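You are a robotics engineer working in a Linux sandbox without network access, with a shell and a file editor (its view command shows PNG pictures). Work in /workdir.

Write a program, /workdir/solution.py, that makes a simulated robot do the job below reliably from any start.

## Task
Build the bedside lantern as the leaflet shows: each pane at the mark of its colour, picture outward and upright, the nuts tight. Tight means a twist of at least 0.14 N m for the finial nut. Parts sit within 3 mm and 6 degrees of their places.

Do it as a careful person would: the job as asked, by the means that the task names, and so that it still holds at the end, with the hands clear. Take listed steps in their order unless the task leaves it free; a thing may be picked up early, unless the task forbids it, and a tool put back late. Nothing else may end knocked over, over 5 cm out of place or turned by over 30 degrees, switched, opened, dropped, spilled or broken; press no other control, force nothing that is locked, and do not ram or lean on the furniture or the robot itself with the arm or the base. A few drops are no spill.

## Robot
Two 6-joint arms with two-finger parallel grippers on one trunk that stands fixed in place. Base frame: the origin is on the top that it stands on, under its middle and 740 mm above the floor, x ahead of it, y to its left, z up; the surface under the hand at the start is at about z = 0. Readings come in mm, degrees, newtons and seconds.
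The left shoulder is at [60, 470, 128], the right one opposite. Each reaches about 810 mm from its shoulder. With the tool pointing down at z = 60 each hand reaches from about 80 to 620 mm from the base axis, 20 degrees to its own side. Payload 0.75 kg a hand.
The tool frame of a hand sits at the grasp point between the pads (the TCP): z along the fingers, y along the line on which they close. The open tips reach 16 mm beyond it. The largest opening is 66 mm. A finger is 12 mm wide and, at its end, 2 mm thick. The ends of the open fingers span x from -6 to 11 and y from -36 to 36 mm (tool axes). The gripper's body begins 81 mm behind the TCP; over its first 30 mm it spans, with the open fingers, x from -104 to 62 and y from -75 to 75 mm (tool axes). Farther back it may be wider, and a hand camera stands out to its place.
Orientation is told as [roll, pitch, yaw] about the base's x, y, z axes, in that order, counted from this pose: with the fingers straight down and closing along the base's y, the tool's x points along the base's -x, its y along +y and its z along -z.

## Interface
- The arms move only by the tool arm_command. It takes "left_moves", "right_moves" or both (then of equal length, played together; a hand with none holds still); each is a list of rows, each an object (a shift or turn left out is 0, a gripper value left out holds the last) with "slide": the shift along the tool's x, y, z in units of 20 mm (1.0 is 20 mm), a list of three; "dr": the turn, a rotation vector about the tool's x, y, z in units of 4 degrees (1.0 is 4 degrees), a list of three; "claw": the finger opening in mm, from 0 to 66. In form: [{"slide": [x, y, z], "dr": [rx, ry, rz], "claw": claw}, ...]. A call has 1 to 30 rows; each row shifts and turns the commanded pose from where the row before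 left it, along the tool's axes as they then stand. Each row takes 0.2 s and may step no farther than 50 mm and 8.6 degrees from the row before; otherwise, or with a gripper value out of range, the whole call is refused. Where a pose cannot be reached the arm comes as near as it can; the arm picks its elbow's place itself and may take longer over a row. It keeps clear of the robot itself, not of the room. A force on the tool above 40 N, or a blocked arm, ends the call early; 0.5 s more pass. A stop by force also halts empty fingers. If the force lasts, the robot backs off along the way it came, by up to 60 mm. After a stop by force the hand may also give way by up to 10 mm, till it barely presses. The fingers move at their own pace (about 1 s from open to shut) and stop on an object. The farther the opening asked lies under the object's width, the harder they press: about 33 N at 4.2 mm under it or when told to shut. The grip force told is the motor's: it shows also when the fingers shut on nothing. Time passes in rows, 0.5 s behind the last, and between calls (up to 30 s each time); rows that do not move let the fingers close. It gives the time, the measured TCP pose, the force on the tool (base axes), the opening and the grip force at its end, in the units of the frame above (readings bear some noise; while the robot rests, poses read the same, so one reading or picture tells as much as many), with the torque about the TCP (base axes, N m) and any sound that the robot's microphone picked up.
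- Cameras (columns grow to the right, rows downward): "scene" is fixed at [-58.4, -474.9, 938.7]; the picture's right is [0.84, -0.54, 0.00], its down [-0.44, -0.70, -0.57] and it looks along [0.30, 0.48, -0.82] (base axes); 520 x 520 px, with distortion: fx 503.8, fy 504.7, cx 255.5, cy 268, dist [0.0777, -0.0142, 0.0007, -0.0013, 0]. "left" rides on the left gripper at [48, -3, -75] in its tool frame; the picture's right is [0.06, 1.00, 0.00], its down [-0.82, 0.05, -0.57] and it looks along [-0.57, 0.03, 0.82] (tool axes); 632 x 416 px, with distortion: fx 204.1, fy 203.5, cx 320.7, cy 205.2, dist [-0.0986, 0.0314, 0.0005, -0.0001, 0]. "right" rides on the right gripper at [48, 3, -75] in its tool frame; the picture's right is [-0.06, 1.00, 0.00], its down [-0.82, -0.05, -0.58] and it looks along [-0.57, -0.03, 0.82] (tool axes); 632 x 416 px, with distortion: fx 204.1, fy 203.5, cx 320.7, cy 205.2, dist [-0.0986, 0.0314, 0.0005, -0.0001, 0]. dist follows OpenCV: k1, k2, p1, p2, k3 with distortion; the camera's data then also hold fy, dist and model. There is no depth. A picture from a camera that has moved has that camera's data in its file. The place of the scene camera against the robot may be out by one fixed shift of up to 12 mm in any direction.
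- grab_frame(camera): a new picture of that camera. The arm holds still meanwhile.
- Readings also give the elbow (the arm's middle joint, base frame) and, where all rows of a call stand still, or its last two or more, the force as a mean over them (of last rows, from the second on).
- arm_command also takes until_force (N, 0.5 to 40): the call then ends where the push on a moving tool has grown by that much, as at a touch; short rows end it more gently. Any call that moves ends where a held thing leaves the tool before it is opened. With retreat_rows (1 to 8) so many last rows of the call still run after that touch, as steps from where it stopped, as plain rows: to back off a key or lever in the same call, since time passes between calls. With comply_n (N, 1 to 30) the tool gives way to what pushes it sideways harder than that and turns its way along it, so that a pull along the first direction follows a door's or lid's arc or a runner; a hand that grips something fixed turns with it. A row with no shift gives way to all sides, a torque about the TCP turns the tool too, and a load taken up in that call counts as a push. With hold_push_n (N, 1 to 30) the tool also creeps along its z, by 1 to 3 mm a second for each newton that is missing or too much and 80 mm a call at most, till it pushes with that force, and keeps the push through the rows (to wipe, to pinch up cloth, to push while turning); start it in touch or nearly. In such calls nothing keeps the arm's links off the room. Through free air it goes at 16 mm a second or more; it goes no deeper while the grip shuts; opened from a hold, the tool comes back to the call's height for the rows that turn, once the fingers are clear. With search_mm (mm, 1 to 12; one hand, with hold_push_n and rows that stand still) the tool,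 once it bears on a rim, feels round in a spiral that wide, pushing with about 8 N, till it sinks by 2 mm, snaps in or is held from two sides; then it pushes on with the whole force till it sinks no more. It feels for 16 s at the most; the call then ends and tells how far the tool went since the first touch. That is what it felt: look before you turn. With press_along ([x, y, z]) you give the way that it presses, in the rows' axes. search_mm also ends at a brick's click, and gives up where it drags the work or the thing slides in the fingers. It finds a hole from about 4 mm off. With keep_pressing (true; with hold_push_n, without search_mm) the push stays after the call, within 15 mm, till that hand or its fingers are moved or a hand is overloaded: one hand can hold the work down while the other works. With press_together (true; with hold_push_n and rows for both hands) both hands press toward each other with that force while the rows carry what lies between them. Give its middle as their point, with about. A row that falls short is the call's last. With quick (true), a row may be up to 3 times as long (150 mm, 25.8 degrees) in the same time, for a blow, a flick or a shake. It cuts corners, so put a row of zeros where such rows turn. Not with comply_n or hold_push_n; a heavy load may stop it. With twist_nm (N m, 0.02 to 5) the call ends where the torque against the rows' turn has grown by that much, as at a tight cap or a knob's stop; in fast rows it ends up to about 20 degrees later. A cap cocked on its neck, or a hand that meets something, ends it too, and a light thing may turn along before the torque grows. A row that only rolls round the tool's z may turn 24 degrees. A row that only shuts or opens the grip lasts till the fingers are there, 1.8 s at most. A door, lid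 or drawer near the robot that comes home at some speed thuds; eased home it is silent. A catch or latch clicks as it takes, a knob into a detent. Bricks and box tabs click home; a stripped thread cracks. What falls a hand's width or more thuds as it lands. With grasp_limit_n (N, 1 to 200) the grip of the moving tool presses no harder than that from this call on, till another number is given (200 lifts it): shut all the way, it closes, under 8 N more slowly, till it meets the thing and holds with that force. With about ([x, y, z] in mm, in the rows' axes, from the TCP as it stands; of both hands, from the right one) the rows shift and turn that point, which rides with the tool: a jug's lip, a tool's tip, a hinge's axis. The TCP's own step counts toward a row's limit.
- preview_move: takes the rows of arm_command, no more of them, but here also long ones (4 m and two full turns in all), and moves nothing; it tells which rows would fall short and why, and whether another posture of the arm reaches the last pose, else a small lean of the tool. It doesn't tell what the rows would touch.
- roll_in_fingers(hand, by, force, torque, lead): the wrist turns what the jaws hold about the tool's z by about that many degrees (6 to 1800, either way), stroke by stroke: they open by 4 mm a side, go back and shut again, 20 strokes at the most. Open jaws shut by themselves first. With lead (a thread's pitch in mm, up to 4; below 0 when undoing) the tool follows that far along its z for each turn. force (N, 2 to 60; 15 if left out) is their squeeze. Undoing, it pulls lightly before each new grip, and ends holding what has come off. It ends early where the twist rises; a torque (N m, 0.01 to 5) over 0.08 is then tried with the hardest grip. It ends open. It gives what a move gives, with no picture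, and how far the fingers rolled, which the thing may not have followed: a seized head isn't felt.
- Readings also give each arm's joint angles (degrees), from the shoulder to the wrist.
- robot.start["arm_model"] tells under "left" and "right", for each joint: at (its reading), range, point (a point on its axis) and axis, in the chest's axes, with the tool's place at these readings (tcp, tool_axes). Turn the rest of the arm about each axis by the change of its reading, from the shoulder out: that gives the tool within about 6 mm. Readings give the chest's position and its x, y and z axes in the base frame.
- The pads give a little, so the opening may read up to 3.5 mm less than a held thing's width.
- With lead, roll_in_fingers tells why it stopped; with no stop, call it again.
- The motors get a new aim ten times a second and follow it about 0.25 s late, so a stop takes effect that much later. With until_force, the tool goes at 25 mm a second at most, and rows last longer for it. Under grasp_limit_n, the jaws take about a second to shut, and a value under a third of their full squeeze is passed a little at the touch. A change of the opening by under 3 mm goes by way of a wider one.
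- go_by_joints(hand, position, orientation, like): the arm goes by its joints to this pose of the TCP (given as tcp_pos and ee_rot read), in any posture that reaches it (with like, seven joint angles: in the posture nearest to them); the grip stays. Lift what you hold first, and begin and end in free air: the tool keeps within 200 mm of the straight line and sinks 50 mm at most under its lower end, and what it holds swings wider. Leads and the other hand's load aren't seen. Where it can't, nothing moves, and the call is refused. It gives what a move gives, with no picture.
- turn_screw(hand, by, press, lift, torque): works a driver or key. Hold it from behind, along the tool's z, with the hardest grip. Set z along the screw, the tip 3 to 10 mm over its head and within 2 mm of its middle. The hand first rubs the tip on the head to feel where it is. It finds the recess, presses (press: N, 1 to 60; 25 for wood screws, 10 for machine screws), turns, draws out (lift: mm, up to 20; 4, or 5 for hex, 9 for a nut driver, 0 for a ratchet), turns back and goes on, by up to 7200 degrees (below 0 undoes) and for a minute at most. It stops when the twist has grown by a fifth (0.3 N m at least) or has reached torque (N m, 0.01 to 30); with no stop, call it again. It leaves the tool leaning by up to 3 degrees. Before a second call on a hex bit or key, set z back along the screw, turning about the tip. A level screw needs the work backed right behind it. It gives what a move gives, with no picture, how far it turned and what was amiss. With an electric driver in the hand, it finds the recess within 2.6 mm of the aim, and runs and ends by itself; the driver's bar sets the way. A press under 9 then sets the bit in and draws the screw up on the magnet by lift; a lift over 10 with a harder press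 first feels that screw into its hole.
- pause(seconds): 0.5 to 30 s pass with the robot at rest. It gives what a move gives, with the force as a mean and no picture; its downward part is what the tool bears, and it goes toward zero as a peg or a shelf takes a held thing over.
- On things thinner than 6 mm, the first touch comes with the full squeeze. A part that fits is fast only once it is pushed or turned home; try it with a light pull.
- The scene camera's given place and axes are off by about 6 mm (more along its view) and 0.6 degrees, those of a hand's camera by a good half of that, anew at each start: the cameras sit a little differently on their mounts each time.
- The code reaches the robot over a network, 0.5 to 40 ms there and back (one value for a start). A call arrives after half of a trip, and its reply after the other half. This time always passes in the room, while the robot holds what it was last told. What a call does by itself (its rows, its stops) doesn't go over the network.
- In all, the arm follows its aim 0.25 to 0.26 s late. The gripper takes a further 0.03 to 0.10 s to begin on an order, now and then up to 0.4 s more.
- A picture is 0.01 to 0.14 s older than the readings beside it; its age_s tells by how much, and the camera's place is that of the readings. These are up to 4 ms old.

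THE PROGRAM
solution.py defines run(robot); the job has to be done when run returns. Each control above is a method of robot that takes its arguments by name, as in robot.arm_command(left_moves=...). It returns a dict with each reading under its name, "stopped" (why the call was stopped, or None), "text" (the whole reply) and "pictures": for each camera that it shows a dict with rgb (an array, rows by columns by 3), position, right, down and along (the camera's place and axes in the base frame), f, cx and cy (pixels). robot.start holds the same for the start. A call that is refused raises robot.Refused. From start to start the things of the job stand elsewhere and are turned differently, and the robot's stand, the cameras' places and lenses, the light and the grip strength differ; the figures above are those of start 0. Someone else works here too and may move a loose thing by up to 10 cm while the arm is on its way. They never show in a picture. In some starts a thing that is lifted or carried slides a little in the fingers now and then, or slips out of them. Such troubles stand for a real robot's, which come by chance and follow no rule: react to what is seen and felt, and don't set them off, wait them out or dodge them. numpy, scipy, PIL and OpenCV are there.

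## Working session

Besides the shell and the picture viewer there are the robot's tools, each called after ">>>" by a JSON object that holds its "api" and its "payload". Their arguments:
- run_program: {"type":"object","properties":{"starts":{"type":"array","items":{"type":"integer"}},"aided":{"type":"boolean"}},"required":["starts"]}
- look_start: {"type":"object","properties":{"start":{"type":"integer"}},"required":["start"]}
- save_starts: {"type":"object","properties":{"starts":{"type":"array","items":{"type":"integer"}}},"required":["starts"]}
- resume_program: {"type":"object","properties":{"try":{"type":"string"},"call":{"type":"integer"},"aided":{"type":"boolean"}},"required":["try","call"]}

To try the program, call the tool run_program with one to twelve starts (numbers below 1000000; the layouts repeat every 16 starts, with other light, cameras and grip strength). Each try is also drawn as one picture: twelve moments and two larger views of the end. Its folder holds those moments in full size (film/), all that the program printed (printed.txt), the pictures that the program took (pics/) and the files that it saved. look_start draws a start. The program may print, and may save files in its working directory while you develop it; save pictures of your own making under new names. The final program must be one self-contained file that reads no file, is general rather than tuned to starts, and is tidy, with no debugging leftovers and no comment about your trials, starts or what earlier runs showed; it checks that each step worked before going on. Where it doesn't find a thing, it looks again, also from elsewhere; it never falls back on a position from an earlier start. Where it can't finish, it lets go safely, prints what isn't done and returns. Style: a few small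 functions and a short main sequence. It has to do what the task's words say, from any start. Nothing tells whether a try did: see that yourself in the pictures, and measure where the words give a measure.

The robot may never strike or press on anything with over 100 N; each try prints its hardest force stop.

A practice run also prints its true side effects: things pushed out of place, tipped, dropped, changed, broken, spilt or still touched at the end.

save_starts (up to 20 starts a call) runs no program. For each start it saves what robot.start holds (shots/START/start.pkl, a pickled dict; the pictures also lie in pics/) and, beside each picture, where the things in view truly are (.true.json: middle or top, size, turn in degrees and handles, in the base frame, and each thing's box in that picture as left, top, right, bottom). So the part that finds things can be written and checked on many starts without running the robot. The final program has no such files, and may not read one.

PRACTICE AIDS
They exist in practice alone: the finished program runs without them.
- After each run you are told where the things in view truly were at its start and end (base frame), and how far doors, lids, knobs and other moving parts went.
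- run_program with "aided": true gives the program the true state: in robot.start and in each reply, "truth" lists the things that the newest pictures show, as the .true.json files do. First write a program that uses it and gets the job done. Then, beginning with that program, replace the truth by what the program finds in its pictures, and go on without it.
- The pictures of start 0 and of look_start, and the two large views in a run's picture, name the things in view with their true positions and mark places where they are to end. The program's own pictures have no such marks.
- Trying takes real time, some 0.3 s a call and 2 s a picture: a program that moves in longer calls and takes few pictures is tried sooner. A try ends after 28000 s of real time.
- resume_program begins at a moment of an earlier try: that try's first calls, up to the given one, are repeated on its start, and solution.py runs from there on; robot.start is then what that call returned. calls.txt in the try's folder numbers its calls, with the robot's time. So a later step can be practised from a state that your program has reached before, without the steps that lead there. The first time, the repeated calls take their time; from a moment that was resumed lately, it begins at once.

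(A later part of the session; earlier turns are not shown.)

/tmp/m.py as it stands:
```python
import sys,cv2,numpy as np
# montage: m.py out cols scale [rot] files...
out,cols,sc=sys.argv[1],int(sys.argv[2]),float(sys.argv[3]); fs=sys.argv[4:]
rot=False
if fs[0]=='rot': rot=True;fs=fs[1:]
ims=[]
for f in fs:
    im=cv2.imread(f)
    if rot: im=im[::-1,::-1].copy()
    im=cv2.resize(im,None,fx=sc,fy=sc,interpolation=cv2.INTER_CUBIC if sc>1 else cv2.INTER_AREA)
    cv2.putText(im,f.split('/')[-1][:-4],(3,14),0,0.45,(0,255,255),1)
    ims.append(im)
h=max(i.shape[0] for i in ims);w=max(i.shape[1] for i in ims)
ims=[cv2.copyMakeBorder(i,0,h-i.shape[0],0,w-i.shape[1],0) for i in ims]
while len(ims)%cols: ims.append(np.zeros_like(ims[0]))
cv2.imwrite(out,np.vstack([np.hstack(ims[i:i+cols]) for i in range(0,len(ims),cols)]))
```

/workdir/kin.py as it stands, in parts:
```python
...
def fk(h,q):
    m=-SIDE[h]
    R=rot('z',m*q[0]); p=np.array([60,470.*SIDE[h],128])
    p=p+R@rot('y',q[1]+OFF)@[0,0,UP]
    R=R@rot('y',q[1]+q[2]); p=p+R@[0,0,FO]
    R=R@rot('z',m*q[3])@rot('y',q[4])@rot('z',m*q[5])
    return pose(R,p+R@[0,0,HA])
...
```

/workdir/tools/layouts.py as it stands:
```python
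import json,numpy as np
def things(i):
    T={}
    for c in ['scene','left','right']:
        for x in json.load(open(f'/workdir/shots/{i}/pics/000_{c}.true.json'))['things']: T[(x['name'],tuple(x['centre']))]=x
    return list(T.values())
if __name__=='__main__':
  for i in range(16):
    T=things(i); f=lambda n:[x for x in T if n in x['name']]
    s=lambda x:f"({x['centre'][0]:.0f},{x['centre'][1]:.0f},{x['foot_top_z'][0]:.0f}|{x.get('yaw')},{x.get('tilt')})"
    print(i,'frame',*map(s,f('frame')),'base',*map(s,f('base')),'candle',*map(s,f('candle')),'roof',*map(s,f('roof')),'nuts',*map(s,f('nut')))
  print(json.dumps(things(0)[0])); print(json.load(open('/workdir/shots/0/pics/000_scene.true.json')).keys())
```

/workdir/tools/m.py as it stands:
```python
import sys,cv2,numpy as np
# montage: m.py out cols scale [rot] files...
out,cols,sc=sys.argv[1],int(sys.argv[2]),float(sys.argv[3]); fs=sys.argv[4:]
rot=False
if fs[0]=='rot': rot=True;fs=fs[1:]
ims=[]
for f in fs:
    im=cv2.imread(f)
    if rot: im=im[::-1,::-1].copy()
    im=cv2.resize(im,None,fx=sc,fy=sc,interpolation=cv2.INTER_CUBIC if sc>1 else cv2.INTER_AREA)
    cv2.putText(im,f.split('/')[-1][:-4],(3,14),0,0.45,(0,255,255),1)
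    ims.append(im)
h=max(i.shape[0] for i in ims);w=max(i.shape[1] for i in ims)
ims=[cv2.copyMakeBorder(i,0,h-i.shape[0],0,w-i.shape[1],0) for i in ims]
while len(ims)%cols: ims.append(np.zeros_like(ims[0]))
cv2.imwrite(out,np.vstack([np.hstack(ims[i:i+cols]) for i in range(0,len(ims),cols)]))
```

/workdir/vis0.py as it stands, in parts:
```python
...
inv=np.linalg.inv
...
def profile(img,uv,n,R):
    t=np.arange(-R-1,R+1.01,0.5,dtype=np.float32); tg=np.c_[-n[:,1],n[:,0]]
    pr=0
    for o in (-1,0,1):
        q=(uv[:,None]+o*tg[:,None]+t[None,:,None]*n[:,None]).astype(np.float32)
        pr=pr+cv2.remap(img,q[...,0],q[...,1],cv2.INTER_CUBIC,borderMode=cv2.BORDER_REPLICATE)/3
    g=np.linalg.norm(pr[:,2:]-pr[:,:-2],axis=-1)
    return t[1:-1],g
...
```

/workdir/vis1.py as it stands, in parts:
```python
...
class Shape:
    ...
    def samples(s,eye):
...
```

```bash
cd /workdir; mkdir -p src old; mv vis0.py vis1.py old/ 2>/dev/null; cp old/vis0.py old/vis1.py . ; cat > src/a_geometry.py <<'E'
"""Builds the bedside lantern: candle, posts, panes, top frame, nuts and roof on the base.

The hand cameras find the parts by colour and then follow them by their edges. One Kalman filter holds
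the poses of all parts and the errors of both arms, so each picture also calibrates the arm that took it.
Lengths are in mm and angles in degrees; a pose is a 4 x 4 matrix.
"""
import itertools
import math

import cv2
import numpy as np
from numpy.linalg import inv, norm
from scipy.spatial import ConvexHull
from scipy.spatial.transform import Rotation

RAD = math.pi / 180
X, Y, Z = np.eye(3)


class Failure(Exception):
    """A step could not be done."""


# ---------------------------------------------------------------- geometry

def pose(shift=(0, 0, 0), turn=(0, 0, 0)):
    result = np.eye(4)
    result[:3, :3] = cv2.Rodrigues(np.array(turn, float) * RAD)[0]
    result[:3, 3] = shift
    return result


def unpose(frame):
    """Shift and rotation vector of a pose, as six numbers."""
    return np.r_[frame[:3, 3], Rotation.from_matrix(frame[:3, :3]).as_rotvec(degrees=True)]


def nudged(frame, step):
    return frame @ pose(step[:3], step[3:])


def shifted(frame, shift):
    return pose(shift) @ frame


def between(first, second, share):
    return nudged(first, share * unpose(inv(first) @ second))


def moved(frame, points):
    return np.asarray(points, float) @ frame[:3, :3].T + frame[:3, 3]


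def unit(vectors):
    return vectors / (norm(vectors, axis=-1, keepdims=True) + 1e-12)


def heading(vector):
    return math.degrees(math.atan2(vector[1], vector[0]))


def tilt(frame):
    return math.degrees(math.acos(np.clip(frame[2, 2], -1, 1)))


def adjoint(frame):
    """Turns a small step in the frame's own axes into a twist in its parent's axes."""
    axes = frame[:3, :3]
    return np.block([[axes, np.cross(frame[:3, 3], axes.T).T * RAD], [np.zeros((3, 3)), axes]])


def pointing(place, yaw, lean=0, bank=0):
    """Tool pose with the fingers down, leaning forward along the yaw and banked to the side."""
    return pose(place, yaw * Z) @ pose(turn=(180 - lean) * Y) @ pose(turn=bank * X)


# ---------------------------------------------------------------- kinematics

UPPER_ARM, FOREARM, HAND = 305.94, 300.0, 199.7
LINKS = ((0, Z), (0, Y), (UPPER_ARM, Y), (0, Z), (FOREARM, Y), (0, Z))
LOWEST = np.array([-170, -85, 16, -150, 18, -168])
HIGHEST = np.array([170, 76, 158, 150, 121, 168])


def joint_frames(root, angles):
    """The frames of the six joints, and last that of the tool."""
    frames = []
    for (length, axis), angle in zip(LINKS, angles):
        root = root @ pose(length * Z, angle * axis)
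        frames.append(root)
    return frames + [root @ pose(HAND * Z)]


def joint_angles(root, tool):
    """Inverse kinematics, elbow up. Out of reach, the elbow comes out straight."""
    tool = inv(root) @ tool
    wrist = tool[:3, 3] - HAND * tool[:3, 2]
    elbow = math.acos(np.clip((wrist @ wrist - UPPER_ARM ** 2 - FOREARM ** 2) / (2 * UPPER_ARM * FOREARM), -1, 1))
    shoulder = (math.atan2(norm(wrist[:2]), wrist[2])
                - math.atan2(FOREARM * math.sin(elbow), UPPER_ARM + FOREARM * math.cos(elbow)))
    rest = inv(pose(turn=heading(wrist) * Z) @ pose(turn=(shoulder + elbow) / RAD * Y)) @ tool
    return np.array([heading(wrist), shoulder / RAD, elbow / RAD,
                     heading(rest[:2, 2]), tilt(rest), heading(rest[2, :2] * (-1, 1))])


E
cat > src/b_shapes.py <<'E'
# ---------------------------------------------------------------- shapes

def box(low, high):
    return np.array(list(itertools.product(*zip(low, high))), float)


def circle(radius, height, corners=24, centre=(0, 0)):
    angles = (np.arange(corners) + 0.5) * 2 * math.pi / corners
    return np.c_[centre[0] + radius * np.cos(angles), centre[1] + radius * np.sin(angles), np.full(corners, height)]


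def lathe(profile, corners=24, centre=(0, 0)):
    return np.vstack([circle(radius, height, corners, centre) for radius, height in profile])


def rectangle(low, high, height):
    return box((*low, height), (*high, height))[[0, 2, 6, 4]]


def fourfold(*parts):
    return [moved(pose(turn=90 * k * Z), part) for k in range(4) for part in parts]


class Shape:
    """Convex solids and loops drawn on their top faces, with sample points along all edges."""

    def __init__(self, solids, loops=(), spacing=3.0):
        self.solids, self.planes, edges = solids, [], []
        for corners in solids:
            hull = ConvexHull(corners)
            self.planes.append(np.unique(hull.equations.round(5), axis=0))
            for i, neighbours in enumerate(hull.neighbors):
                for j in neighbours[neighbours > i]:
                    faces = hull.equations[[i, j], :3]
                    if faces[0] @ faces[1] < 0.9999:
                        edges.append((*corners[np.intersect1d(hull.simplices[i], hull.simplices[j])], *faces))
        edges += [(a, b, Z, Z) for loop in loops for a, b in zip(loop, np.roll(loop, 1, axis=0))]
        rows = []
        for a, b, one, other in edges:
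            count = math.ceil(norm(b - a) / spacing)
            rows += [(a + (b - a) * (k + 0.5) / count, (b - a) / count, one, other) for k in range(count)]
        self.samples = np.array(rows)
        bend = (self.samples[:, 2] * self.samples[:, 3]).sum(1)
        self.sharp = (bend < 0.8) | (bend > 0.9999)
        corners = np.vstack(solids)
        self.middle = (corners.min(0) + corners.max(0)) / 2
        self.radius = norm(corners - self.middle, axis=1).max()

    def edges(self, eye):
        """Points and steps along the outline and the sharp edges that face an eye."""
        front = ((eye - self.samples[:, :1]) * self.samples[:, 2:]).sum(2) > 0
        return self.samples[(front[:, 0] != front[:, 1]) | (front[:, 0] & self.sharp), :2]

    def hides(self, points, eye):
        hidden = np.zeros(len(points), bool)
        for planes in self.planes:
            near = points @ planes[:, :3].T + planes[:, 3] + 0.2
            rate = planes[:, :3] @ eye + planes[:, 3] + 0.2 - near + 1e-9
            crossing = -near / rate
            hidden |= np.where(rate < 0, crossing, 0).max(1).clip(0) < np.where(rate > 0, crossing, 1).min(1).clip(None, 1)
        return hidden

    def clearance(self, points):
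        return min((points @ planes[:, :3].T + planes[:, 3]).max(1).min() for planes in self.planes)


BOARD_TOP, BASE_TOP, ROD_TOP, PITCH = 9, 22, 154, 55
POST_HEIGHT, PANE_HEIGHT, FRAME_HEIGHT = 120, 115, 8
ROD = lathe([(2.1, BASE_TOP), (2.1, ROD_TOP)], 12, (PITCH, PITCH))
BASE = Shape([box((-80, -80, 0), (80, 80, BASE_TOP)), *fourfold(ROD)],
             fourfold(rectangle((64.9, -25.4), (74.9, 25.4), BASE_TOP)), 4)
POST = Shape([box((-11, -11, 0), (11, 11, POST_HEIGHT))],
             [circle(2.8, POST_HEIGHT, 12), *fourfold(rectangle((6.7, -2), (11, 2), POST_HEIGHT))])
PANE = Shape([box((-1.5, -48, 0), (1.5, 48, PANE_HEIGHT))])
FRAME = Shape([box((-75, -75, 0), (75, 75, FRAME_HEIGHT))],
              [rectangle((-34, -34), (34, 34), FRAME_HEIGHT), *fourfold(circle(2.8, FRAME_HEIGHT, 12, (PITCH, PITCH)))])
NUT = Shape([lathe([(10, 0), (10, 10), (2, 24)])], spacing=2)
CANDLE = Shape([lathe([(19, 0), (19, 38)])])
ROOF = Shape([np.vstack([rectangle((-40, -40), (40, 40), 5), rectangle((-6, -6), (6, 6), 28)]), lathe([(6, 28), (6, 44)], 12)])

FINGER = np.array([(8.8, 0.25, 16.5), (-1.15, -0.12, 15.5), (15.2, 17.5, -19), (-18.5, 4.74, -31)])


def fingers(gap):
    return [(FINGER + gap / 2 * Y) * (1, side, 1) for side in (1, -1)]


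E
cat > src/c_vision.py <<'E'
# ---------------------------------------------------------------- pictures

class Photo:
    """A picture from a hand's camera, with the part that its own fingers leave free."""

    def __init__(self, picture, mount, gap):
        self.rgb = picture["rgb"]
        self.image = cv2.GaussianBlur(np.sqrt(self.rgb.astype(np.float32) + 8) / 5, (0, 0), 0.6)
        self.focal = np.array([picture["f"], picture["fy"]])
        self.centre = np.array([picture["cx"], picture["cy"]])
        self.dist = np.array(picture["dist"], float)
        height, width = self.rgb.shape[:2]
        self.free = np.pad(np.ones((height - 8, width - 8), np.uint8), 4)
        if gap is not None:
            for finger, border in zip(fingers(gap), (width, 0)):
                a, b, c, d = self.pixels(moved(inv(mount), finger))
                outline = np.int32([[b, a, c, c - (0, 14), (border, c[1] - 22), (border, height), (d[0], height), d]])
                cv2.polylines(cv2.fillPoly(self.free, outline, 0), outline, True, 0, 7)

    def pixels(self, points):
        """Where points, given in the camera's axes, lie in the picture."""
        x, y = np.moveaxis(np.clip(points[..., :2] / np.maximum(points[..., 2:], 1e-3), -3, 3), -1, 0)
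        k1, k2, p1, p2 = self.dist[:4]
        square = x * x + y * y
        gain = 1 + k1 * square + k2 * square ** 2 + 2 * (p1 * y + p2 * x)
        return np.stack([x * gain + p2 * square, y * gain + p1 * square], -1) * self.focal + self.centre

    def shows(self, points):
        column, row = np.moveaxis(self.pixels(points).round().astype(int), -1, 0)
        height, width = self.free.shape
        return (self.free[row.clip(0, height - 1), column.clip(0, width - 1)] > 0) & (points[..., 2] > 20)

    def project(self, frame, edges):
        """Pixels and normals of edge samples, their lengths in pixels, and how a step of the frame moves them."""
        points = moved(frame, edges[:, 0])
        pixels = self.pixels(points)
        slope = (self.pixels(points[:, None] + 0.01 * frame[:3, :3].T) - pixels[:, None]) * 100
        along = np.einsum("nk,nkj->nj", edges[:, 1], slope)
        normals = unit(along)[:, ::-1] * (-1, 1)
        across = np.einsum("nkj,nj->nk", slope, normals)
        return pixels, normals, norm(along, axis=1), np.c_[across, np.cross(edges[:, 0], across) * RAD]

    def contrast(self, pixels, normals, reach):
        """Edge strength across each sample, in steps of half a pixel from -reach to reach."""
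        offsets = np.arange(-reach - 0.5, reach + 0.6, 0.5)[:, None]
        values = 0
        for side in (-1.2, 0, 1.2):
            where = np.float32((pixels + side * normals[:, ::-1] * (1, -1))[:, None] + offsets * normals[:, None])
            values += cv2.remap(self.image, where, None, cv2.INTER_CUBIC, borderMode=cv2.BORDER_REPLICATE) / 3
        return norm(values[:, 2:] - values[:, :-2], axis=-1)


def nearest_edges(strength, reach):
    """Offset in pixels and trust of the best edge in each contrast profile."""
    inner, offsets = strength[:, 1:-1], np.arange(-reach + 0.5, reach, 0.5)
    peaks = (inner >= strength[:, :-2]) & (inner > strength[:, 2:])
    best = (peaks * np.sqrt(inner) * np.exp(-(offsets / reach) ** 2)).argmax(1)
    rows = np.arange(len(best))
    a, b, c = (strength[rows, best + k] for k in range(3))
    trust = peaks[rows, best] * np.clip(b / 0.09 - 0.3, 0, 1)
    return offsets[best] + np.clip(0.25 * (a - c) / np.minimum(a - 2 * b + c, -1e-6), -0.5, 0.5), trust


def coarse_step(photo, frame, edges, cov):
    """Random search, within the uncertainty, for the step that lays the edges best on the picture's."""
    pixels, normals, lengths, slopes = photo.project(frame, edges[::1 + len(edges) // 250])
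    slopes = slopes @ np.linalg.cholesky(cov)
    spread = np.percentile(norm(slopes, axis=1), 70)
    if spread < 0.7:
        return np.zeros(6)
    reach = int(min(4 * spread + 3, 60))
    strength = photo.contrast(pixels, normals, reach)
    strength = strength / (strength + 0.12)
    strength = (strength - cv2.blur(strength, (25, 1))) * np.float32(lengths.clip(0, 3) / lengths.clip(0, 3).sum())[:, None]
    random, best, size = np.random.default_rng(0), np.zeros((1, 6)), 1.2
    while size * spread > 0.25:
        steps = np.vstack([best, best[random.integers(len(best), size=1200)] + size * random.normal(size=(1200, 6))])
        smooth = cv2.GaussianBlur(strength, (25, 1), min(4, 0.5 * size * spread))
        columns = (2 * (steps @ slopes.T + reach) + 0.5).astype(int).clip(0, 4 * reach)
        score = smooth[np.arange(len(slopes)), columns].sum(1) - 0.002 * (steps ** 2).sum(1)
        best, size = steps[np.argsort(-score)[:20]], size * 0.5
    return np.linalg.cholesky(cov) @ best[0]


def fit_edges(photo, frame, edges, cov):
    """The step of the frame that fits the picture, its covariance, and the share of edges that are found."""
    step = coarse_step(photo, frame, edges, cov)
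    for reach in (3, 2, 2):
        pixels, normals, lengths, slopes = photo.project(nudged(frame, step), edges)
        offsets, trust = nearest_edges(photo.contrast(pixels, normals, reach), reach)
        wanted, lengths = offsets + slopes @ step, lengths.clip(0, 4) / 4
        for scale in (reach / 2, 0.7, 0.5):
            weights = trust * lengths / (1 + ((slopes @ step - wanted) / scale) ** 2) ** 2 / 0.5 ** 2
            left = inv(inv(cov) + slopes.T @ (slopes * weights[:, None]))
            step = left @ slopes.T @ (weights * wanted)
    return step, left, (trust * lengths)[abs(slopes @ step - wanted) < 0.8].sum() / lengths.sum()


# ---------------------------------------------------------------- the estimate

class Node:
    """A frame that rides on a parent; its small error is six numbers of the filter's state."""

    def __init__(self, scene, parent=None, local=np.eye(4), slack=np.zeros(6), shape=None, name=""):
        self.scene, self.shape, self.name = scene, shape, name
        self.columns = slice(len(scene.cov), len(scene.cov) + 6)
        scene.cov = np.pad(scene.cov, (0, 6))
        scene.nodes.append(self)
        self.put(parent, local, slack)

    def put(self, parent, local, slack):
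        self.parent, self.local = parent, local
        self.scene.cov[self.columns] = self.scene.cov[:, self.columns] = 0
        self.loosen(slack)

    def loosen(self, slack):
        self.scene.cov[self.columns, self.columns] += np.diag(np.square(slack))

    def correct(self, step):
        self.local = nudged(self.local, step)

    @property
    def world(self):
        return self.local if self.parent is None else self.parent.world @ self.local

    def own_twists(self):
        return adjoint(self.world)

    def twists(self):
        """How each number of the state moves this frame."""
        twists = np.zeros((6, len(self.scene.cov))) if self.parent is None else self.parent.twists()
        twists[:, self.columns] = self.own_twists()
        return twists


class Joints(Node):
    """The joints of an arm, whose true angles lie off the readings by constant amounts."""
    angles = offsets = np.zeros(6)

    def correct(self, step):
        self.offsets = self.offsets + step

    @property
    def world(self):
        return joint_frames(self.parent.world, self.angles + self.offsets)[-1]

    def own_twists(self):
        frames = joint_frames(self.parent.world, self.angles + self.offsets)
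        return np.array([adjoint(frame)[:, 3:] @ axis for frame, (_, axis) in zip(frames, LINKS)]).T


class Scene:
    """All frames, and the covariance of their errors."""

    def __init__(self):
        self.cov, self.nodes = np.zeros((0, 0)), []

    @property
    def things(self):
        return [node for node in self.nodes if node.shape is not None]

    def visible_edges(self, photo, eye, thing, frame):
        edges = thing.shape.edges(moved(inv(frame), eye[:3, 3]))
        edges = edges[photo.shows(moved(inv(eye) @ frame, edges[:, 0]))]
        for other in self.things:
            back = inv(frame if other is thing else other.world)
            edges = edges[~other.shape.hides(moved(back @ frame, edges[:, 0]), moved(back, eye[:3, 3]))]
        return edges

    def measure(self, photo, camera, thing, edges=None, needed=0.3):
        """Fits a thing to a photo and, if enough of its edges are found, updates all. None if it is not in view."""
        frame, eye = thing.world, camera.world
        edges = self.visible_edges(photo, eye, thing, frame) if edges is None else edges
        if len(edges) < 12:
            return None
        effect = inv(adjoint(frame)) @ (thing.twists() - camera.twists())
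        cov = effect @ self.cov @ effect.T + np.diag(np.square([0.12, 0.12, 0.12, 0.06, 0.06, 0.06]))
        step, left, found = fit_edges(photo, inv(eye) @ frame, edges, cov)
        if found >= needed:
            gain = self.cov @ effect.T @ inv(cov)
            self.cov = self.cov - gain @ (cov - left) @ gain.T
            self.cov = (self.cov + self.cov.T) / 2
            for node in self.nodes:
                node.correct(gain[node.columns] @ step)
        return found


E
cat > src/d_arm.py <<'E'
# ---------------------------------------------------------------- the arms

class Arm:
    """One arm: its calibrated tool and camera, and its motion."""

    def __init__(self, robot, scene, name):
        self.robot, self.scene, self.name = robot, scene, name
        self.side = 1 if name == "left" else -1
        self.root = pose((60, 470 * self.side, 128))
        self.stand = Node(scene, None, self.root, (4, 2, 1.5, 0.25, 0.25, 0.25))
        self.joints = Joints(scene, self.stand, slack=(0.8, 0.5, 0.5, 2.5, 1.5, 2.5))
        self.tool = Node(scene, self.joints, slack=(0.5, 0.5, 0.7, 0.15, 0.15, 0.15))
        picture = robot.start["pictures"][name]
        self.note(robot.start)
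        self.command, self.claw = self.reading, 66
        camera = pose(picture["position"])
        camera[:3, :3] = Rotation.from_matrix(np.c_[picture["right"], picture["down"], picture["along"]]).as_matrix()
        self.camera = Node(scene, self.tool, inv(self.reading) @ camera, (2.5, 2.5, 5, 0.3, 0.3, 0.3))

    def note(self, reply):
        self.reply = reply
        turn = Rotation.from_euler("xyz", reply[self.name + "_ee_rot"], degrees=True).as_rotvec(degrees=True)
        self.reading = pose(reply[self.name + "_tcp_pos"], turn) @ pose(turn=180 * Y)
        angles = joint_angles(self.root, self.reading)
        if self.joints.angles.any():
            travel = min(norm((angles - self.joints.angles) * (2, 2, 2, 1, 1, 1)) / 150, 1)
            self.tool.loosen(np.array([0.25, 0.25, 0.25, 0.06, 0.06, 0.06]) * math.sqrt(travel))
        self.joints.angles = angles
        self.gap = reply[self.name + "_finger_gap"]
        self.force = np.array(reply[self.name + "_contact_force"])

    def solve(self, tool):
        """The joint readings at which the tool truly has this pose."""
        return joint_angles(self.stand.local, tool @ inv(self.tool.local)) - self.joints.offsets

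    def reaches(self, tool):
        angles = self.solve(tool)
        return bool(np.all((LOWEST <= angles) & (angles <= HIGHEST)))

    def play(self, path, claw=None, **options):
        """Commands a list of joint angles, one for each row."""
        self.claw = self.claw if claw is None else claw
        for first in range(0, len(path), 30):
            rows = []
            for angles in path[first:first + 30]:
                goal = joint_frames(self.root, angles)[-1]
                step, self.command = unpose(inv(self.command) @ goal), goal
                rows.append({"slide": list(step[:3] / 20), "dr": list(step[3:] / 4), "claw": self.claw})
            self.note(self.robot.arm_command(**{self.name + "_moves": rows}, **options))
            if self.reply["stopped"]:
                self.command = self.reading
                return False
        return True

    @property
    def aim(self):
        return joint_angles(self.root, self.command)

    def rows(self, waypoints, pace):
        """Joint angles, row by row, through the waypoints at about this many mm a row, with a soft start and stop."""
        fine = [self.aim]
        for goal in waypoints:
            fine += list(np.linspace(fine[-1], goal, 2 + int(abs(goal - fine[-1]).max() / 3))[1:])
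        frames = [joint_frames(self.root, angles)[-1] for angles in fine]
        steps = np.array([unpose(inv(a) @ b) for a, b in zip(frames, frames[1:])])
        cost = np.r_[0, np.cumsum(np.maximum(norm(steps[:, :3], axis=1) / pace, norm(steps[:, 3:], axis=1) / 8) + 1e-6)]
        speed = np.ones(1) if cost[-1] <= 0.5 else np.r_[0.5, np.ones(max(math.ceil(cost[-1] - 1), 0)), 0.5]
        marks = np.cumsum(speed) / speed.sum() * cost[-1]
        return list(np.array([np.interp(marks, cost, column) for column in np.array(fine).T]).T)

    def move(self, *tools, pace=35, rest=0, **options):
        """Through true tool poses, joint by joint, with no regard to the arm's sag."""
        path = self.rows([self.solve(tool) for tool in tools], pace)
        return self.play(path + path[-1:] * rest, **options)

    def slide(self, tool, pace=12, **options):
        """On a straight line to a true tool pose, with the command as far ahead of the joints as it is now."""
        lead, start = self.aim - self.joints.angles, self.tool.world
        count = 1 + int(norm(tool[:3, 3] - start[:3, 3]) / 15)
        line = [self.solve(between(start, tool, (k + 1) / count)) + lead for k in range(count)]
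        return self.play(self.rows(line, pace), **options)

    def grip(self, claw, rows=2, **options):
        self.play([self.aim] * rows, claw, **options)

    def photo(self, masked=True):
        reply = self.robot.grab_frame(camera=self.name)
        return Photo(reply["pictures"][self.name], self.camera.local, self.gap if masked else None)


E
cat > build.sh <<'E'
#!/bin/sh
cd /workdir; cat src/*.py > main.py; python3 -c "import main"
E
chmod +x build.sh; ./build.sh; python3 - <<'E'
import pickle,sys
S=pickle.load(open('/workdir/runs/006_start3/shots.pkl','rb'));print(S[0].keys(),S[0]['pic'].keys(),S[0]['pic']['position'],S[0]['pic']['right'],S[0]['last'].keys())
import main as M,kin,numpy as np
T=kin.fk('left',[50,10,70,20,80,-30]);r=M.pose((60,470,128));q=M.joint_angles(r,T);print(q,abs(M.joint_frames(r,q)[-1]-T).max())
print([len(s.samples) for s in (M.BASE,M.POST,M.PANE,M.NUT)])
E
cat runs/006_start3/calls.txt | sed -n 2,4p | cut -c1-200
```

```text
dict_keys(['cam', 'tag', 'pic', 'last', 'truth']) dict_keys(['position', 'right', 'down', 'along', 'f', 'cx', 'cy', 'fy', 'dist', 'model', 'age_s', 'rgb']) [259.2 419.5 330.6] [ 0.4474  0.8944 -0.0059] dict_keys(['stopped', 'clock', 'left_tcp_pos', 'left_ee_rot', 'left_contact_force', 'left_mean force', 'left_moment', 'left_finger_gap', 'left_grip_force', 'left_joint angles', 'left_elbow', 'right_tcp_pos', 'right_ee_rot', 'right_contact_force', 'right_mean force', 'right_moment', 'right_finger_gap', 'right_grip_force', 'right_joint angles', 'right_elbow', "left joints allow a turn about the tool's z of", 'chest position', 'chest axes'])
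[-50.    21.31  58.69 -20.    80.    30.  ] 5.684341886080802e-14
[2152, 268, 288, 456]
2 4.1 s arm_command
3 5.6 s arm_command
4 6.3 s arm_command
```

```bash
cd /workdir; cat > src/e_look.py <<'E'
# ---------------------------------------------------------------- looking

def look(arm, things=None, photo=None):
    """Takes a photo and updates the estimate. Gives the share of edges found for each thing in view."""
    photo, eye = photo or arm.photo(), arm.camera.world[:3, 3]
    found = {}
    for thing in sorted(things or arm.scene.things, key=lambda t: norm(t.world[:3, 3] - eye) / t.shape.radius):
        share = arm.scene.measure(photo, arm.camera, thing)
        if share is not None:
            found[thing] = share
    return found


def measure_mount(arm, photo):
    """Finds the camera's place on the gripper from the outline of the open fingers."""
    shares = np.linspace(0.05, 0.95, 12)[:, None]
    edges = np.vstack([np.stack([finger[a] + shares * (finger[b] - finger[a]), 0 * shares + (finger[b] - finger[a]) / 12], 1)
                       for finger in fingers(arm.gap) for a, b in ((0, 2), (1, 3), (0, 1))])
    return arm.scene.measure(photo, arm.camera, arm.tool, edges, 0.6)


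E
./build.sh; cat > devtools.py <<'E'
import sys,pickle,json,time
sys.path[:0]=['/workdir','/workdir/tools']
import main as M
from main import *
np.set_printoptions(suppress=True,linewidth=200,precision=2)
SH={'lantern base':'BASE','corner post':'POST','lantern pane':'PANE','top frame':'FRAME','finial nut':'NUT','battery candle':'CANDLE','lantern roof':'ROOF'}
def truth_things(scene,T,kinds=SH):
    out={}
    for x in T:
        n=x['name']
        if n not in kinds: continue
        c=x['centre'];foot=np.array([c[0],c[1],x['foot_top_z'][0]]);P=pose(foot,(x['yaw']+90)*Z);sl=(1,1,.3,.2,.2,1)
        if x['tilt']>5: continue
        if n=='lantern pane': P=pose(foot+[2*(x['tilt']>0),0,0],-x['tilt']*Y);sl=(1,1,.3,.2,1,.5)
        out.setdefault(SH[n].lower(),[]).append(Node(scene,None,P,sl,getattr(M,SH[n]),SH[n].lower()))
    return out
def draw(photo,arm,things=None,sc=2,flip=True):
    s=arm.scene; im=cv2.resize((255*(photo.rgb/255.)**.7).astype(np.uint8)[...,::-1],None,fx=sc,fy=sc,interpolation=cv2.INTER_CUBIC); eye=arm.camera.world
    for t in things if things is not None else s.things:
        E=s.visible_edges(photo,eye,t,t.world)
        for u in photo.pixels(moved(inv(eye)@t.world,E[:,0])): cv2.circle(im,tuple(np.int32(((u+.5)*sc-.5)*16)),10,(0,255,0),-1,cv2.LINE_AA,4)
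    return im[::-1,::-1].copy() if flip else im
class Fake:
    def __init__(s,i): s.start=pickle.load(open(f'/workdir/shots/{i}/start.pkl','rb'))
def sd(scene,a,b):
    e=inv(adjoint(a.world))@(a.twists()-b.twists()); return np.sqrt(np.diag(e@scene.cov@e.T))
E
cat > /tmp/t1.py <<'E'
import sys;sys.path.insert(0,'/workdir')
from devtools import *
from layouts import things
mounts=pickle.load(open('/tmp/mounts.pkl','rb'))
for i in map(int,sys.argv[1:]):
    S=pickle.load(open(f'runs/006_start{i}/shots.pkl','rb')); R=Fake(i); sc=Scene(); A={h:Arm(R,sc,h) for h in('left','right')}
    W=truth_things(sc,things(i),['lantern base','corner post','lantern pane','top frame']); t0=time.time()
    for h,a in A.items():
        m0=a.camera.local.copy(); V=[s for s in S if s['cam']==h and s['tag']=='cal']
        f=[measure_mount(a,Photo(s['pic'],None,None)) for s in V[:3]]
        print(i,h,np.round(f,2),unpose(inv(m0)@a.camera.local),mounts[i,h])
        o=[]
        for k,s in enumerate(V):
            a.note(s['last']); p=Photo(s['pic'],a.camera.local,a.gap); b=a.camera.world
            r=look(a,W['base'] if k<8 else None,p); d=unpose(inv(b)@a.camera.world)
            o.append(f"{r.get(W['base'][0],0):.2f}/{norm(d[:3]):.1f}/{norm(d[3:]):.2f}")
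            if k in(1,20): cv2.imwrite(f'/tmp/v{h}{k}.png',draw(p,a,sc=1.2))
        print(*o);print(a.joints.offsets,unpose(inv(a.root)@a.stand.local),{t.name:round(float(v),2) for t,v in r.items()})
    print(time.time()-t0)
E
export OMP_NUM_THREADS=1; python3 /tmp/t1.py 0 3 5 12;  python3 tools/m.py /tmp/a.png 2 1 /tmp/vleft1.png /tmp/vleft20.png /tmp/vright1.png /tmp/vright20.png
```

```text
0 left [0.97 0.93 0.97] [1.43 4.01 4.97 0.06 0.25 0.2 ] [ 1.55  3.62  5.68 -0.05  0.28  0.22]
0.86/1.6/1.58 0.81/2.2/0.34 0.91/0.4/0.15 0.90/0.6/0.06 0.87/1.6/0.19 0.86/0.6/0.17 0.86/0.1/0.05 0.89/0.6/0.10 0.85/0.5/0.31 0.79/1.5/0.20 0.92/1.4/0.26 0.87/0.6/0.07 0.89/0.6/0.12 0.76/0.7/0.20 0.92/0.9/0.07 0.89/0.6/0.06 0.86/0.3/0.07 0.86/0.8/0.09 0.90/0.1/0.04 0.84/0.6/0.09 0.89/0.2/0.10 0.91/0.3/0.02 0.77/0.5/0.06 0.94/0.4/0.06 0.89/0.4/0.06 0.88/0.6/0.09
[ 0.31  0.12  0.51 -1.29 -1.11  0.59] [-0.91  1.27  0.46 -0.14 -0.41  0.03] {'base': 0.88, 'pane': 0.83, 'frame': 0.8, 'post': 0.87}
0 right [1. 1. 1.] [ 0.89 -0.13  2.52  0.27 -0.03 -0.3 ] [ 1.03 -0.61  3.13  0.15  0.04 -0.37]
0.91/2.2/2.67 0.84/0.3/0.04 0.90/0.8/0.39 0.87/0.5/0.07 0.82/1.0/0.28 0.80/0.2/0.02 0.84/0.5/0.08 0.83/0.2/0.04 0.81/0.5/0.09 0.84/0.5/0.11 0.77/0.1/0.09 0.83/0.2/0.08 0.82/0.3/0.06 0.78/0.3/0.01 0.80/0.1/0.08 0.78/0.2/0.11 0.80/0.2/0.03 0.85/0.3/0.12 0.79/0.1/0.03 0.88/0.7/0.08 0.82/0.4/0.04 0.81/0.3/0.06 0.78/0.3/0.09 0.91/0.2/0.05 0.78/0.2/0.09 0.90/0.3/0.05
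[ 0.41  0.12 -0.56 -1.2   1.09  2.6 ] [ 1.63 -0.21  1.15 -0.16  0.23  0.04] {'base': 0.9, 'frame': 0.84, 'pane': 0.63, 'post': 0.93}
1.7828478813171387
3 left [0.98 0.69 1.  ] [ 1.44 -1.64  4.87  0.34  0.24  0.18] [ 1.67 -1.96  5.66  0.1   0.28  0.34]
0.81/7.9/2.52 0.77/0.9/0.48 0.76/0.6/0.08 0.75/0.4/0.12 0.79/0.3/0.06 0.81/0.3/0.04 0.81/0.4/0.16 0.71/0.3/0.09 0.85/1.6/0.41 0.80/1.2/0.21 0.70/0.9/0.14 0.75/0.4/0.09 0.77/0.6/0.04 0.84/0.6/0.11 0.83/0.4/0.09 0.88/0.2/0.06 0.67/0.5/0.25 0.76/0.6/0.09 0.86/0.7/0.10 0.85/0.5/0.07 0.70/0.8/0.08 0.78/0.2/0.04 0.73/0.6/0.14 0.78/0.2/0.06 0.78/0.2/0.05 0.81/0.3/0.07
[ 0.57 -0.4  -0.17 -2.26  1.72  1.22] [ 5.91  2.72  0.72 -0.05  0.51  0.06] {'base': 0.81, 'pane': 0.58, 'post': 0.81, 'frame': 0.79}
3 right [0.88 1.   0.95] [ 0.25  1.8  -3.42 -0.09 -0.37  0.1 ] [ 0.39  0.93 -3.02 -0.42 -0.35  0.09]
0.92/3.6/1.50 0.89/2.1/0.33 0.74/2.7/0.35 0.76/0.5/0.13 0.74/0.9/0.12 0.91/0.5/0.11 0.92/0.4/0.07 0.88/0.3/0.05 0.73/1.1/0.12 0.83/0.1/0.09 0.73/0.6/0.10 0.83/0.6/0.11 0.85/0.4/0.05 0.90/0.3/0.08 0.90/0.3/0.10 0.80/0.1/0.02 0.87/0.3/0.07 0.84/0.2/0.02 0.94/0.3/0.05 0.77/0.2/0.04 0.75/0.1/0.11 0.84/0.3/0.06 0.75/0.3/0.06 0.79/0.2/0.07 0.84/0.1/0.07 0.89/0.4/0.03
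[-0.31  0.49  0.33  1.13 -0.32  1.06] [ 0.83 -2.2   2.38  0.11 -0.42 -0.03] {'base': 0.89, 'frame': 0.89, 'pane': 0.67}
1.821014642715454
5 left [1.   1.   0.98] [ 2.49 -0.99  0.83  0.46  0.73 -0.39] [ 2.22 -1.46  1.22  0.25  0.72 -0.22]
0.88/4.0/2.13 0.89/0.6/0.45 0.87/2.1/0.31 0.74/0.2/0.13 0.87/0.3/0.08 0.88/0.2/0.03 0.89/0.6/0.06 0.84/0.2/0.01 0.83/1.6/0.19 0.88/0.9/0.04 0.88/0.4/0.08 0.86/0.4/0.06 0.91/0.4/0.07 0.82/0.3/0.05 0.81/0.4/0.13 0.84/0.7/0.09 0.90/0.2/0.02 0.88/0.5/0.08 0.83/0.4/0.07 0.74/0.2/0.02 0.82/0.2/0.01 0.90/0.5/0.15 0.79/0.5/0.07 0.86/0.3/0.03 0.86/0.2/0.02 0.91/0.2/0.03
[ 0.34  0.39 -0.57 -1.55  0.01  2.62] [-2.01  2.59 -1.38 -0.19 -0.17  0.03] {'base': 0.91, 'pane': 0.72, 'post': 0.91}
5 right [0.96 1.   0.93] [ 1.4   5.66 -9.39  0.21 -0.02  0.2 ] [ 1.08  4.24 -8.08  0.01  0.18  0.34]
0.84/8.9/6.01 0.90/0.7/0.17 0.87/0.4/0.08 0.77/0.2/0.03 0.81/0.4/0.07 0.88/0.1/0.44 0.86/0.4/0.11 0.82/0.6/0.12 0.87/0.6/0.06 0.85/0.9/0.12 0.93/0.1/0.12 0.81/0.2/0.14 0.83/0.5/0.08 0.87/0.3/0.02 0.78/0.7/0.08 0.94/0.4/0.06 0.78/0.4/0.17 0.92/0.3/0.09 0.85/0.4/0.07 0.80/0.3/0.09 0.91/0.2/0.04 0.84/0.3/0.04 0.86/0.2/0.07 0.87/0.3/0.08 0.75/0.4/0.08 0.88/0.1/0.08
[-0.39  0.21 -0.13  1.76 -2.58  4.15] [-8.14 -2.04  1.66  0.25  0.03 -0.04] {'base': 0.88, 'frame': 0.8, 'pane': 0.61, 'post': 0.85}
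1.9005460739135742
12 left [0.99 0.96 0.96] [ 0.34 -0.47 -3.09  0.18  0.17  0.06] [ 0.62 -1.23 -2.64 -0.11  0.08  0.13]
0.84/5.9/5.72 0.75/0.4/0.18 0.83/0.3/0.21 0.91/0.8/0.11 0.94/0.7/0.08 0.77/0.3/0.04 0.80/1.1/0.18 0.80/1.2/0.09 0.93/1.4/0.36 0.84/1.0/0.32 0.76/1.9/0.11 0.81/0.3/0.11 0.85/0.2/0.05 0.77/0.3/0.06 0.78/0.3/0.11 0.83/0.9/0.19 0.84/0.3/0.05 0.83/0.6/0.05 0.78/0.3/0.13 0.78/0.1/0.11 0.74/0.3/0.07 0.73/0.3/0.05 0.83/0.2/0.04 0.80/0.2/0.04 0.85/0.4/0.07 0.80/0.4/0.04
[ 0.78  0.09 -0.2  -2.7   1.31 -3.17] [ 3.92  2.61  0.04 -0.29 -0.01  0.08] {'base': 0.8, 'pane': 0.85, 'frame': 0.85, 'post': 0.81}
12 right [0.86 0.87 0.78] [-1.47  0.57  0.48 -0.09 -0.09  0.34] [-1.1   0.06  1.18  0.04 -0.19  0.4 ]
0.43/10.9/5.45 0.72/9.3/1.09 0.76/2.8/0.36 0.39/0.5/0.12 0.56/0.7/0.28 0.53/1.7/0.14 0.37/0.3/0.06 0.62/0.6/0.20 0.61/1.4/0.18 0.69/0.7/0.10 0.64/1.3/0.16 0.42/1.4/0.22 0.41/0.5/0.17 0.68/0.1/0.14 0.50/0.8/0.15 0.35/2.0/0.36 0.37/0.6/0.08 0.42/0.1/0.19 0.60/0.7/0.18 0.69/1.5/0.16 0.40/0.6/0.19 0.76/0.6/0.14 0.56/1.0/0.18 0.49/1.2/0.11 0.80/0.7/0.20 0.76/1.0/0.16
[-1.4  -0.88  0.43  3.7   0.03 -3.39] [ 1.01 -0.16 -1.86  0.32  0.09 -0.14] {'base': 0.76, 'frame': 0.75, 'pane': 0.56, 'post': 0.39}
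1.8949284553527832
```

View /tmp/a.png

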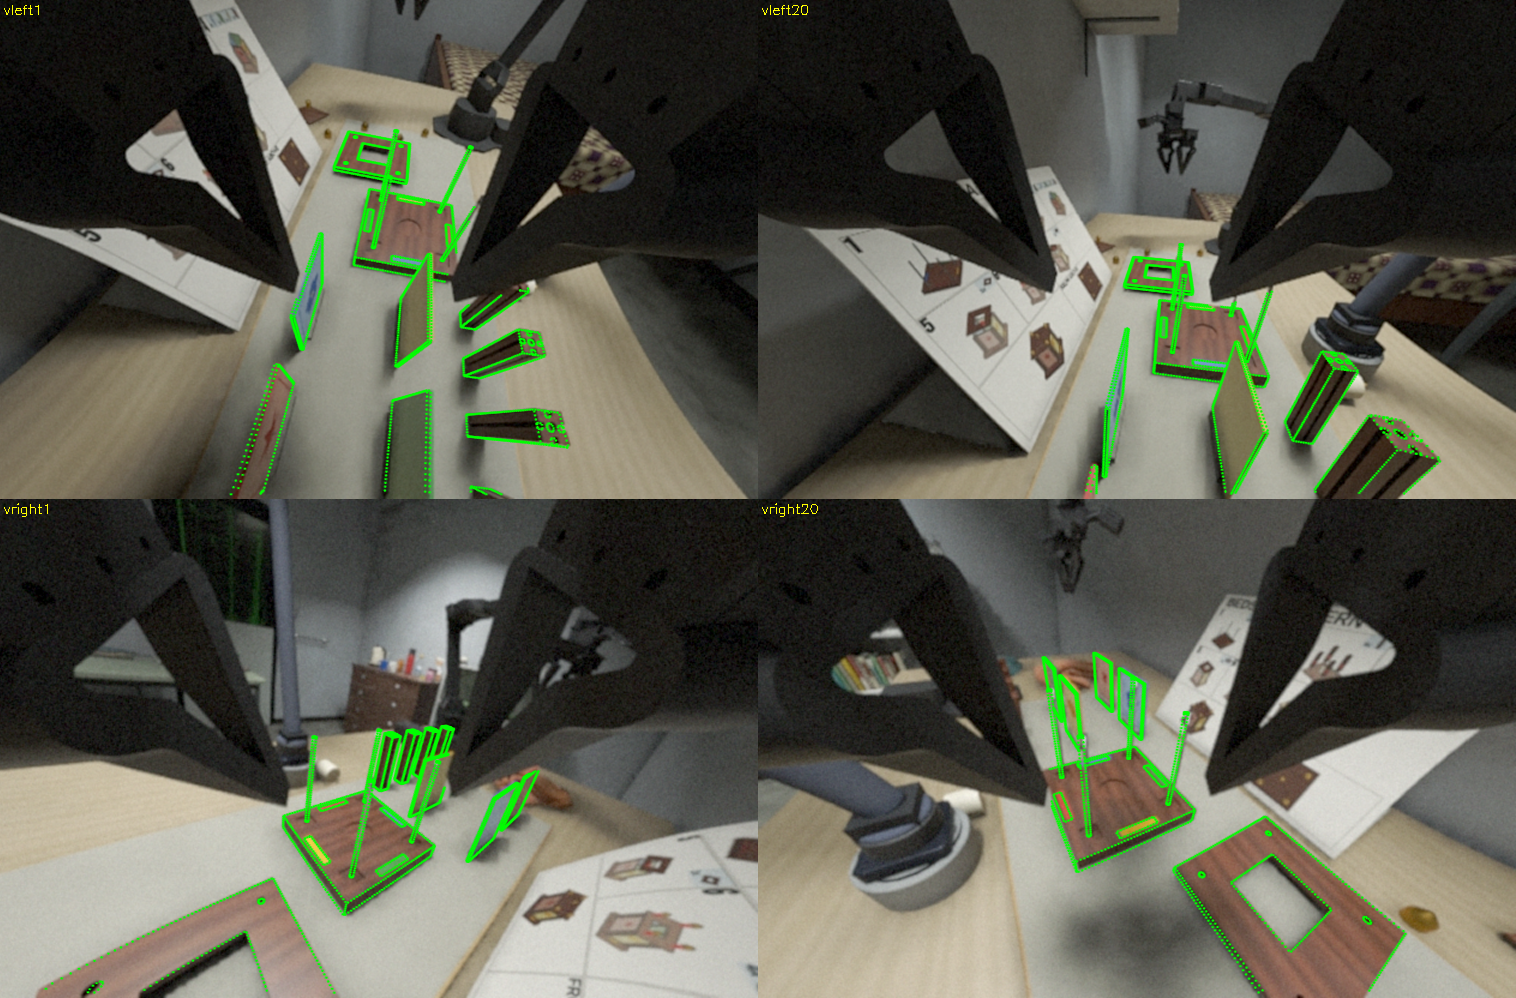

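```bash
cd /workdir; cat >> src/e_look.py <<'E'
def gaze(arm, target, azimuth, dip, distance, roll=0):
    """The tool pose at which the camera sees the target in the free part of its picture."""
    turn = pointing((0, 0, 0), azimuth, 90 - dip)
    eye = target - distance * turn[:3, 2]
    turn = turn @ pose(turn=roll * Z) @ pose(turn=10 * Y)
    return shifted(turn, eye - turn[:3, :3] @ arm.camera.local[:3, 3])


E
./build.sh; cat >> devtools.py <<'E'
class Rec:
    """counts calls, so that a state can be saved for resume_program"""
    def __init__(s,robot): s.__dict__['r']=robot; s.__dict__['n']=[0]
    def __getattr__(s,k):
        if k in('start','Refused'): return getattr(s.r,k)
        def call(**kw):
            s.n[0]+=1; return getattr(s.r,k)(**kw)
        return call
def save(name,robot,state):
    import copyreg
    copyreg.pickle(Rec,lambda o:(int,()))
    pickle.dump(state,open(name+'.pkl','wb')); print('saved',name,'at call',robot.n[0])
def load(path,robot):
    st=pickle.load(open(path,'rb'))
    for a in st['arms']: a.robot=robot
    for t in st['scene'].things: t.shape=getattr(M,t.name.split()[-1].upper(),t.shape)
    return st
def park(a): a.move(pointing((110,250*a.side,260),-80*a.side))
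def quick_start(robot):
    sc=Scene(); arms=[Arm(robot,sc,h) for h in('left','right')]
    T={(x['name'],tuple(x['centre'])):x for x in robot.start['truth']}.values(); W=truth_things(sc,T); base=W['base'][0]
    for a in arms: a.move(shifted(a.tool.world,(0,0,max(0,240-a.tool.world[2,3]))),pointing((110,250*a.side,260),-80*a.side))
    for a in arms:
        c=base.world[:3,3]+40*Z; az=heading(c-a.root[:3,3])
        for k,(da,dip,roll) in enumerate([(0,50,0),(25,45,60),(-20,45,80),(-30,50,0),(0,40,-70),(30,50,-50),(0,65,0)]):
            T=gaze(a,c,az+da,dip,340,roll)
            for _ in range(30):
                if not a.reaches(T): T=shifted(T,10*unit((a.root[:3,3]-T[:3,3])*[1,1,0]))
            a.move(T,rest=1)
            p=a.photo(False); measure_mount(a,p); p=a.photo(); r=look(a,[base]+W['frame']+W['post'],p)
        print(a.name,a.joints.offsets,{t.name:round(float(v),2) for t,v in r.items()})
        if a.side<0 or 1: park(a)
    return dict(scene=sc,arms=arms,W=W)
E
cat > solution.py <<'E'
import sys; sys.path.insert(0,'/workdir')
from devtools import *
def run(robot):
    robot=Rec(robot); st=quick_start(robot); save('cal',robot,st); L,R=st['arms']; W=st['W']; shots=[]
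    def snap(a,tag):
        p=a.photo(); look(a,W['base']+W['frame'],p); del p.image; shots.append(dict(tag=tag,photo=p,eye=a.camera.world,tools=[L.tool.world,R.tool.world],gaps=[L.gap,R.gap]))
    T=robot.start['truth']
    todo=[x for x in T if 'candle' in x['name'] or 'roof' in x['name'] or ('nut' in x['name'] and x['tilt']>5)]+[x for x in T if 'nut' in x['name']][:1]
    for x in todo:
        c=np.array(x['centre']); a=L if c[1]>60 else R; az=heading(c-a.root[:3,3])
        for da,dip in((0,75),(-40,40),(30,40)):
            G=gaze(a,c,az+da,dip,150)
            if a.reaches(G):
                a.move(shifted(G,60*Z),G,rest=1); snap(a,(x['name'],c,x['yaw'],x['tilt'])); a.move(shifted(G,60*Z))
        a.move(shifted(G,150*Z)); park(a)
    for yaw,claw in((-90,66),(0,66),(-180,22),(-90,22)):
        L.move(pointing((130,100,270),yaw),claw=claw,rest=4)
        R.move(gaze(R,np.array([130,100,350]),83,5,300),rest=1); snap(R,('gripper',))
    pickle.dump(shots,open('shots.pkl','wb'))
E
```

```text
(no output)
```

>>> {"api": "run_program", "payload": {"starts": [1,2], "aided": true}}

```text
start 1: the program ran to its end; ended at 139 s after 99 calls; force stops 0; side effects: none; picture: runs/013_start1/film.png
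truly, at the start (base frame, mm): lantern base middle [325.0, 200.0, 86.0], turned -90.0 degrees; battery candle middle [315.0, -246.0, 29.0], turned 33.0 degrees; corner post middle [225.0, 340.0, 69.0], turned -90.0 degrees; corner post middle [225.0, 406.0, 69.0], turned -90.0 degrees; corner post middle [225.0, 472.0, 69.0], turned -90.0 degrees; corner post middle [225.0, 538.0, 69.0], turned -90.0 degrees; lantern pane middle [443.0, 505.0, 67.0], turned -90.0 degrees; lantern pane middle [323.0, 370.0, 67.0], turned -90.0 degrees; lantern pane middle [323.0, 505.0, 67.0], turned -90.0 degrees; lantern pane middle [443.0, 370.0, 67.0], turned -90.0 degrees; top frame middle [410.0, -5.0, 25.0], turned -90.0 degrees; lantern roof middle [103.0, 168.0, 22.0], turned -52.0 degrees; finial nut middle [301.0, 30.0, 21.0], turned 74.0 degrees; finial nut middle [353.0, -135.0, 21.0], turned 90.0 degrees; finial nut middle [408.0, -117.0, 21.0], turned 10.0 degrees; finial nut middle [542.0, -50.0, 8.0], turned -76.0 degrees
truly, at the end (base frame, mm): lantern base middle [325.0, 200.0, 86.0], turned -90.0 degrees; battery candle middle [315.0, -246.0, 29.0], turned 33.0 degrees; corner post middle [225.0, 340.0, 69.0], turned -90.0 degrees; corner post middle [225.0, 406.0, 69.0], turned -90.0 degrees; corner post middle [225.0, 472.0, 69.0], turned -90.0 degrees; corner post middle [225.0, 538.0, 69.0], turned -90.0 degrees; lantern pane middle [443.0, 505.0, 67.0], turned -90.0 degrees; lantern pane middle [323.0, 370.0, 67.0], turned -90.0 degrees; lantern pane middle [323.0, 505.0, 67.0], turned -90.0 degrees; lantern pane middle [443.0, 370.0, 67.0], turned -90.0 degrees; top frame middle [410.0, -5.0, 25.0], turned -90.0 degrees; lantern roof middle [103.0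, 168.0, 22.0], turned -52.0 degrees; finial nut middle [301.0, 30.0, 21.0], turned 74.0 degrees; finial nut middle [353.0, -135.0, 21.0], turned 90.0 degrees; finial nut middle [408.0, -117.0, 21.0], turned 10.0 degrees; finial nut middle [542.0, -50.0, 8.0], turned -76.0 degrees
left [-0.49  0.27  0.13  6.69 -1.94 -1.26] {'base': 0.31, 'frame': 0.39}
right [ 0.95 -0.49 -0.17 -0.44 -0.79 -1.31] {'base': 0.86, 'frame': 0.16, 'post': 0.34}
saved cal at call 46

start 2: the program ran to its end; ended at 118 s after 91 calls; force stops 0; side effects: none; picture: runs/013_start2/film.png
truly, at the start (base frame, mm): lantern base middle [261.0, 15.0, 86.0], turned -180.0 degrees; battery candle middle [130.0, -212.0, 19.0], turned -87.0 degrees; corner post middle [225.0, 190.0, 69.0], turned -90.0 degrees; corner post middle [225.0, 256.0, 69.0], turned -90.0 degrees; corner post middle [225.0, 322.0, 69.0], turned -90.0 degrees; corner post middle [225.0, 388.0, 69.0], turned -90.0 degrees; lantern pane middle [443.0, 355.0, 67.0], turned -90.0 degrees; lantern pane middle [325.0, 220.0, 67.0], turned -90.0 degrees; lantern pane middle [323.0, 355.0, 67.0], turned -90.0 degrees; lantern pane middle [443.0, 220.0, 67.0], turned -90.0 degrees; top frame middle [410.0, -155.0, 25.0], turned -90.0 degrees; lantern roof middle [399.0, -357.0, 28.0], turned -93.0 degrees; finial nut middle [229.0, -255.0, 21.0], turned -77.0 degrees; finial nut middle [297.0, -249.0, 21.0], turned -168.0 degrees; finial nut middle [411.0, -285.0, 21.0], turned 90.0 degrees; finial nut middle [469.0, -285.0, 21.0], turned 90.0 degrees
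truly, at the end (base frame, mm): lantern base middle [261.0, 15.0, 86.0], turned -180.0 degrees; battery candle middle [130.0, -212.0, 19.0], turned -87.0 degrees; corner post middle [225.0, 190.0, 69.0], turned -90.0 degrees; corner post middle [225.0, 256.0, 69.0], turned -90.0 degrees; corner post middle [225.0, 322.0, 69.0], turned -90.0 degrees; corner post middle [225.0, 388.0, 69.0], turned -90.0 degrees; lantern pane middle [443.0, 355.0, 67.0], turned -90.0 degrees; lantern pane middle [325.0, 220.0, 67.0], turned -90.0 degrees; lantern pane middle [323.0, 355.0, 67.0], turned -90.0 degrees; lantern pane middle [443.0, 220.0, 67.0], turned -90.0 degrees; top frame middle [410.0, -155.0, 25.0], turned -90.0 degrees; lantern roof middle [399.0, -357.0, 28.0], turned -93.0 degrees; finial nut middle [229.0, -255.0, 21.0], turned -77.0 degrees; finial nut middle [297.0, -249.0, 21.0], turned -168.0 degrees; finial nut middle [411.0, -285.0, 21.0], turned 90.0 degrees; finial nut middle [469.0, -285.0, 21.0], turned 90.0 degrees
left [-0.02  0.12 -0.46 -0.17  0.55  0.71] {'base': 0.85, 'frame': 0.75}
right [ 1.12 -0.14  0.21 -4.58  0.7   1.36] {'base': 0.93, 'frame': 0.98, 'post': 0.86}
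saved cal at call 46
```

```bash
cd /workdir; python3 tools/m.py /tmp/a.png 4 0.6 rot $(ls runs/013_start1/pics/*left.png | grep -v 000_ | awk 'NR%2==0' | head -8); cat runs/013_start1/pics/004_left.json | cut -c1-400
```

```text
cat: runs/013_start1/pics/004_left.json: No such file or directory
```

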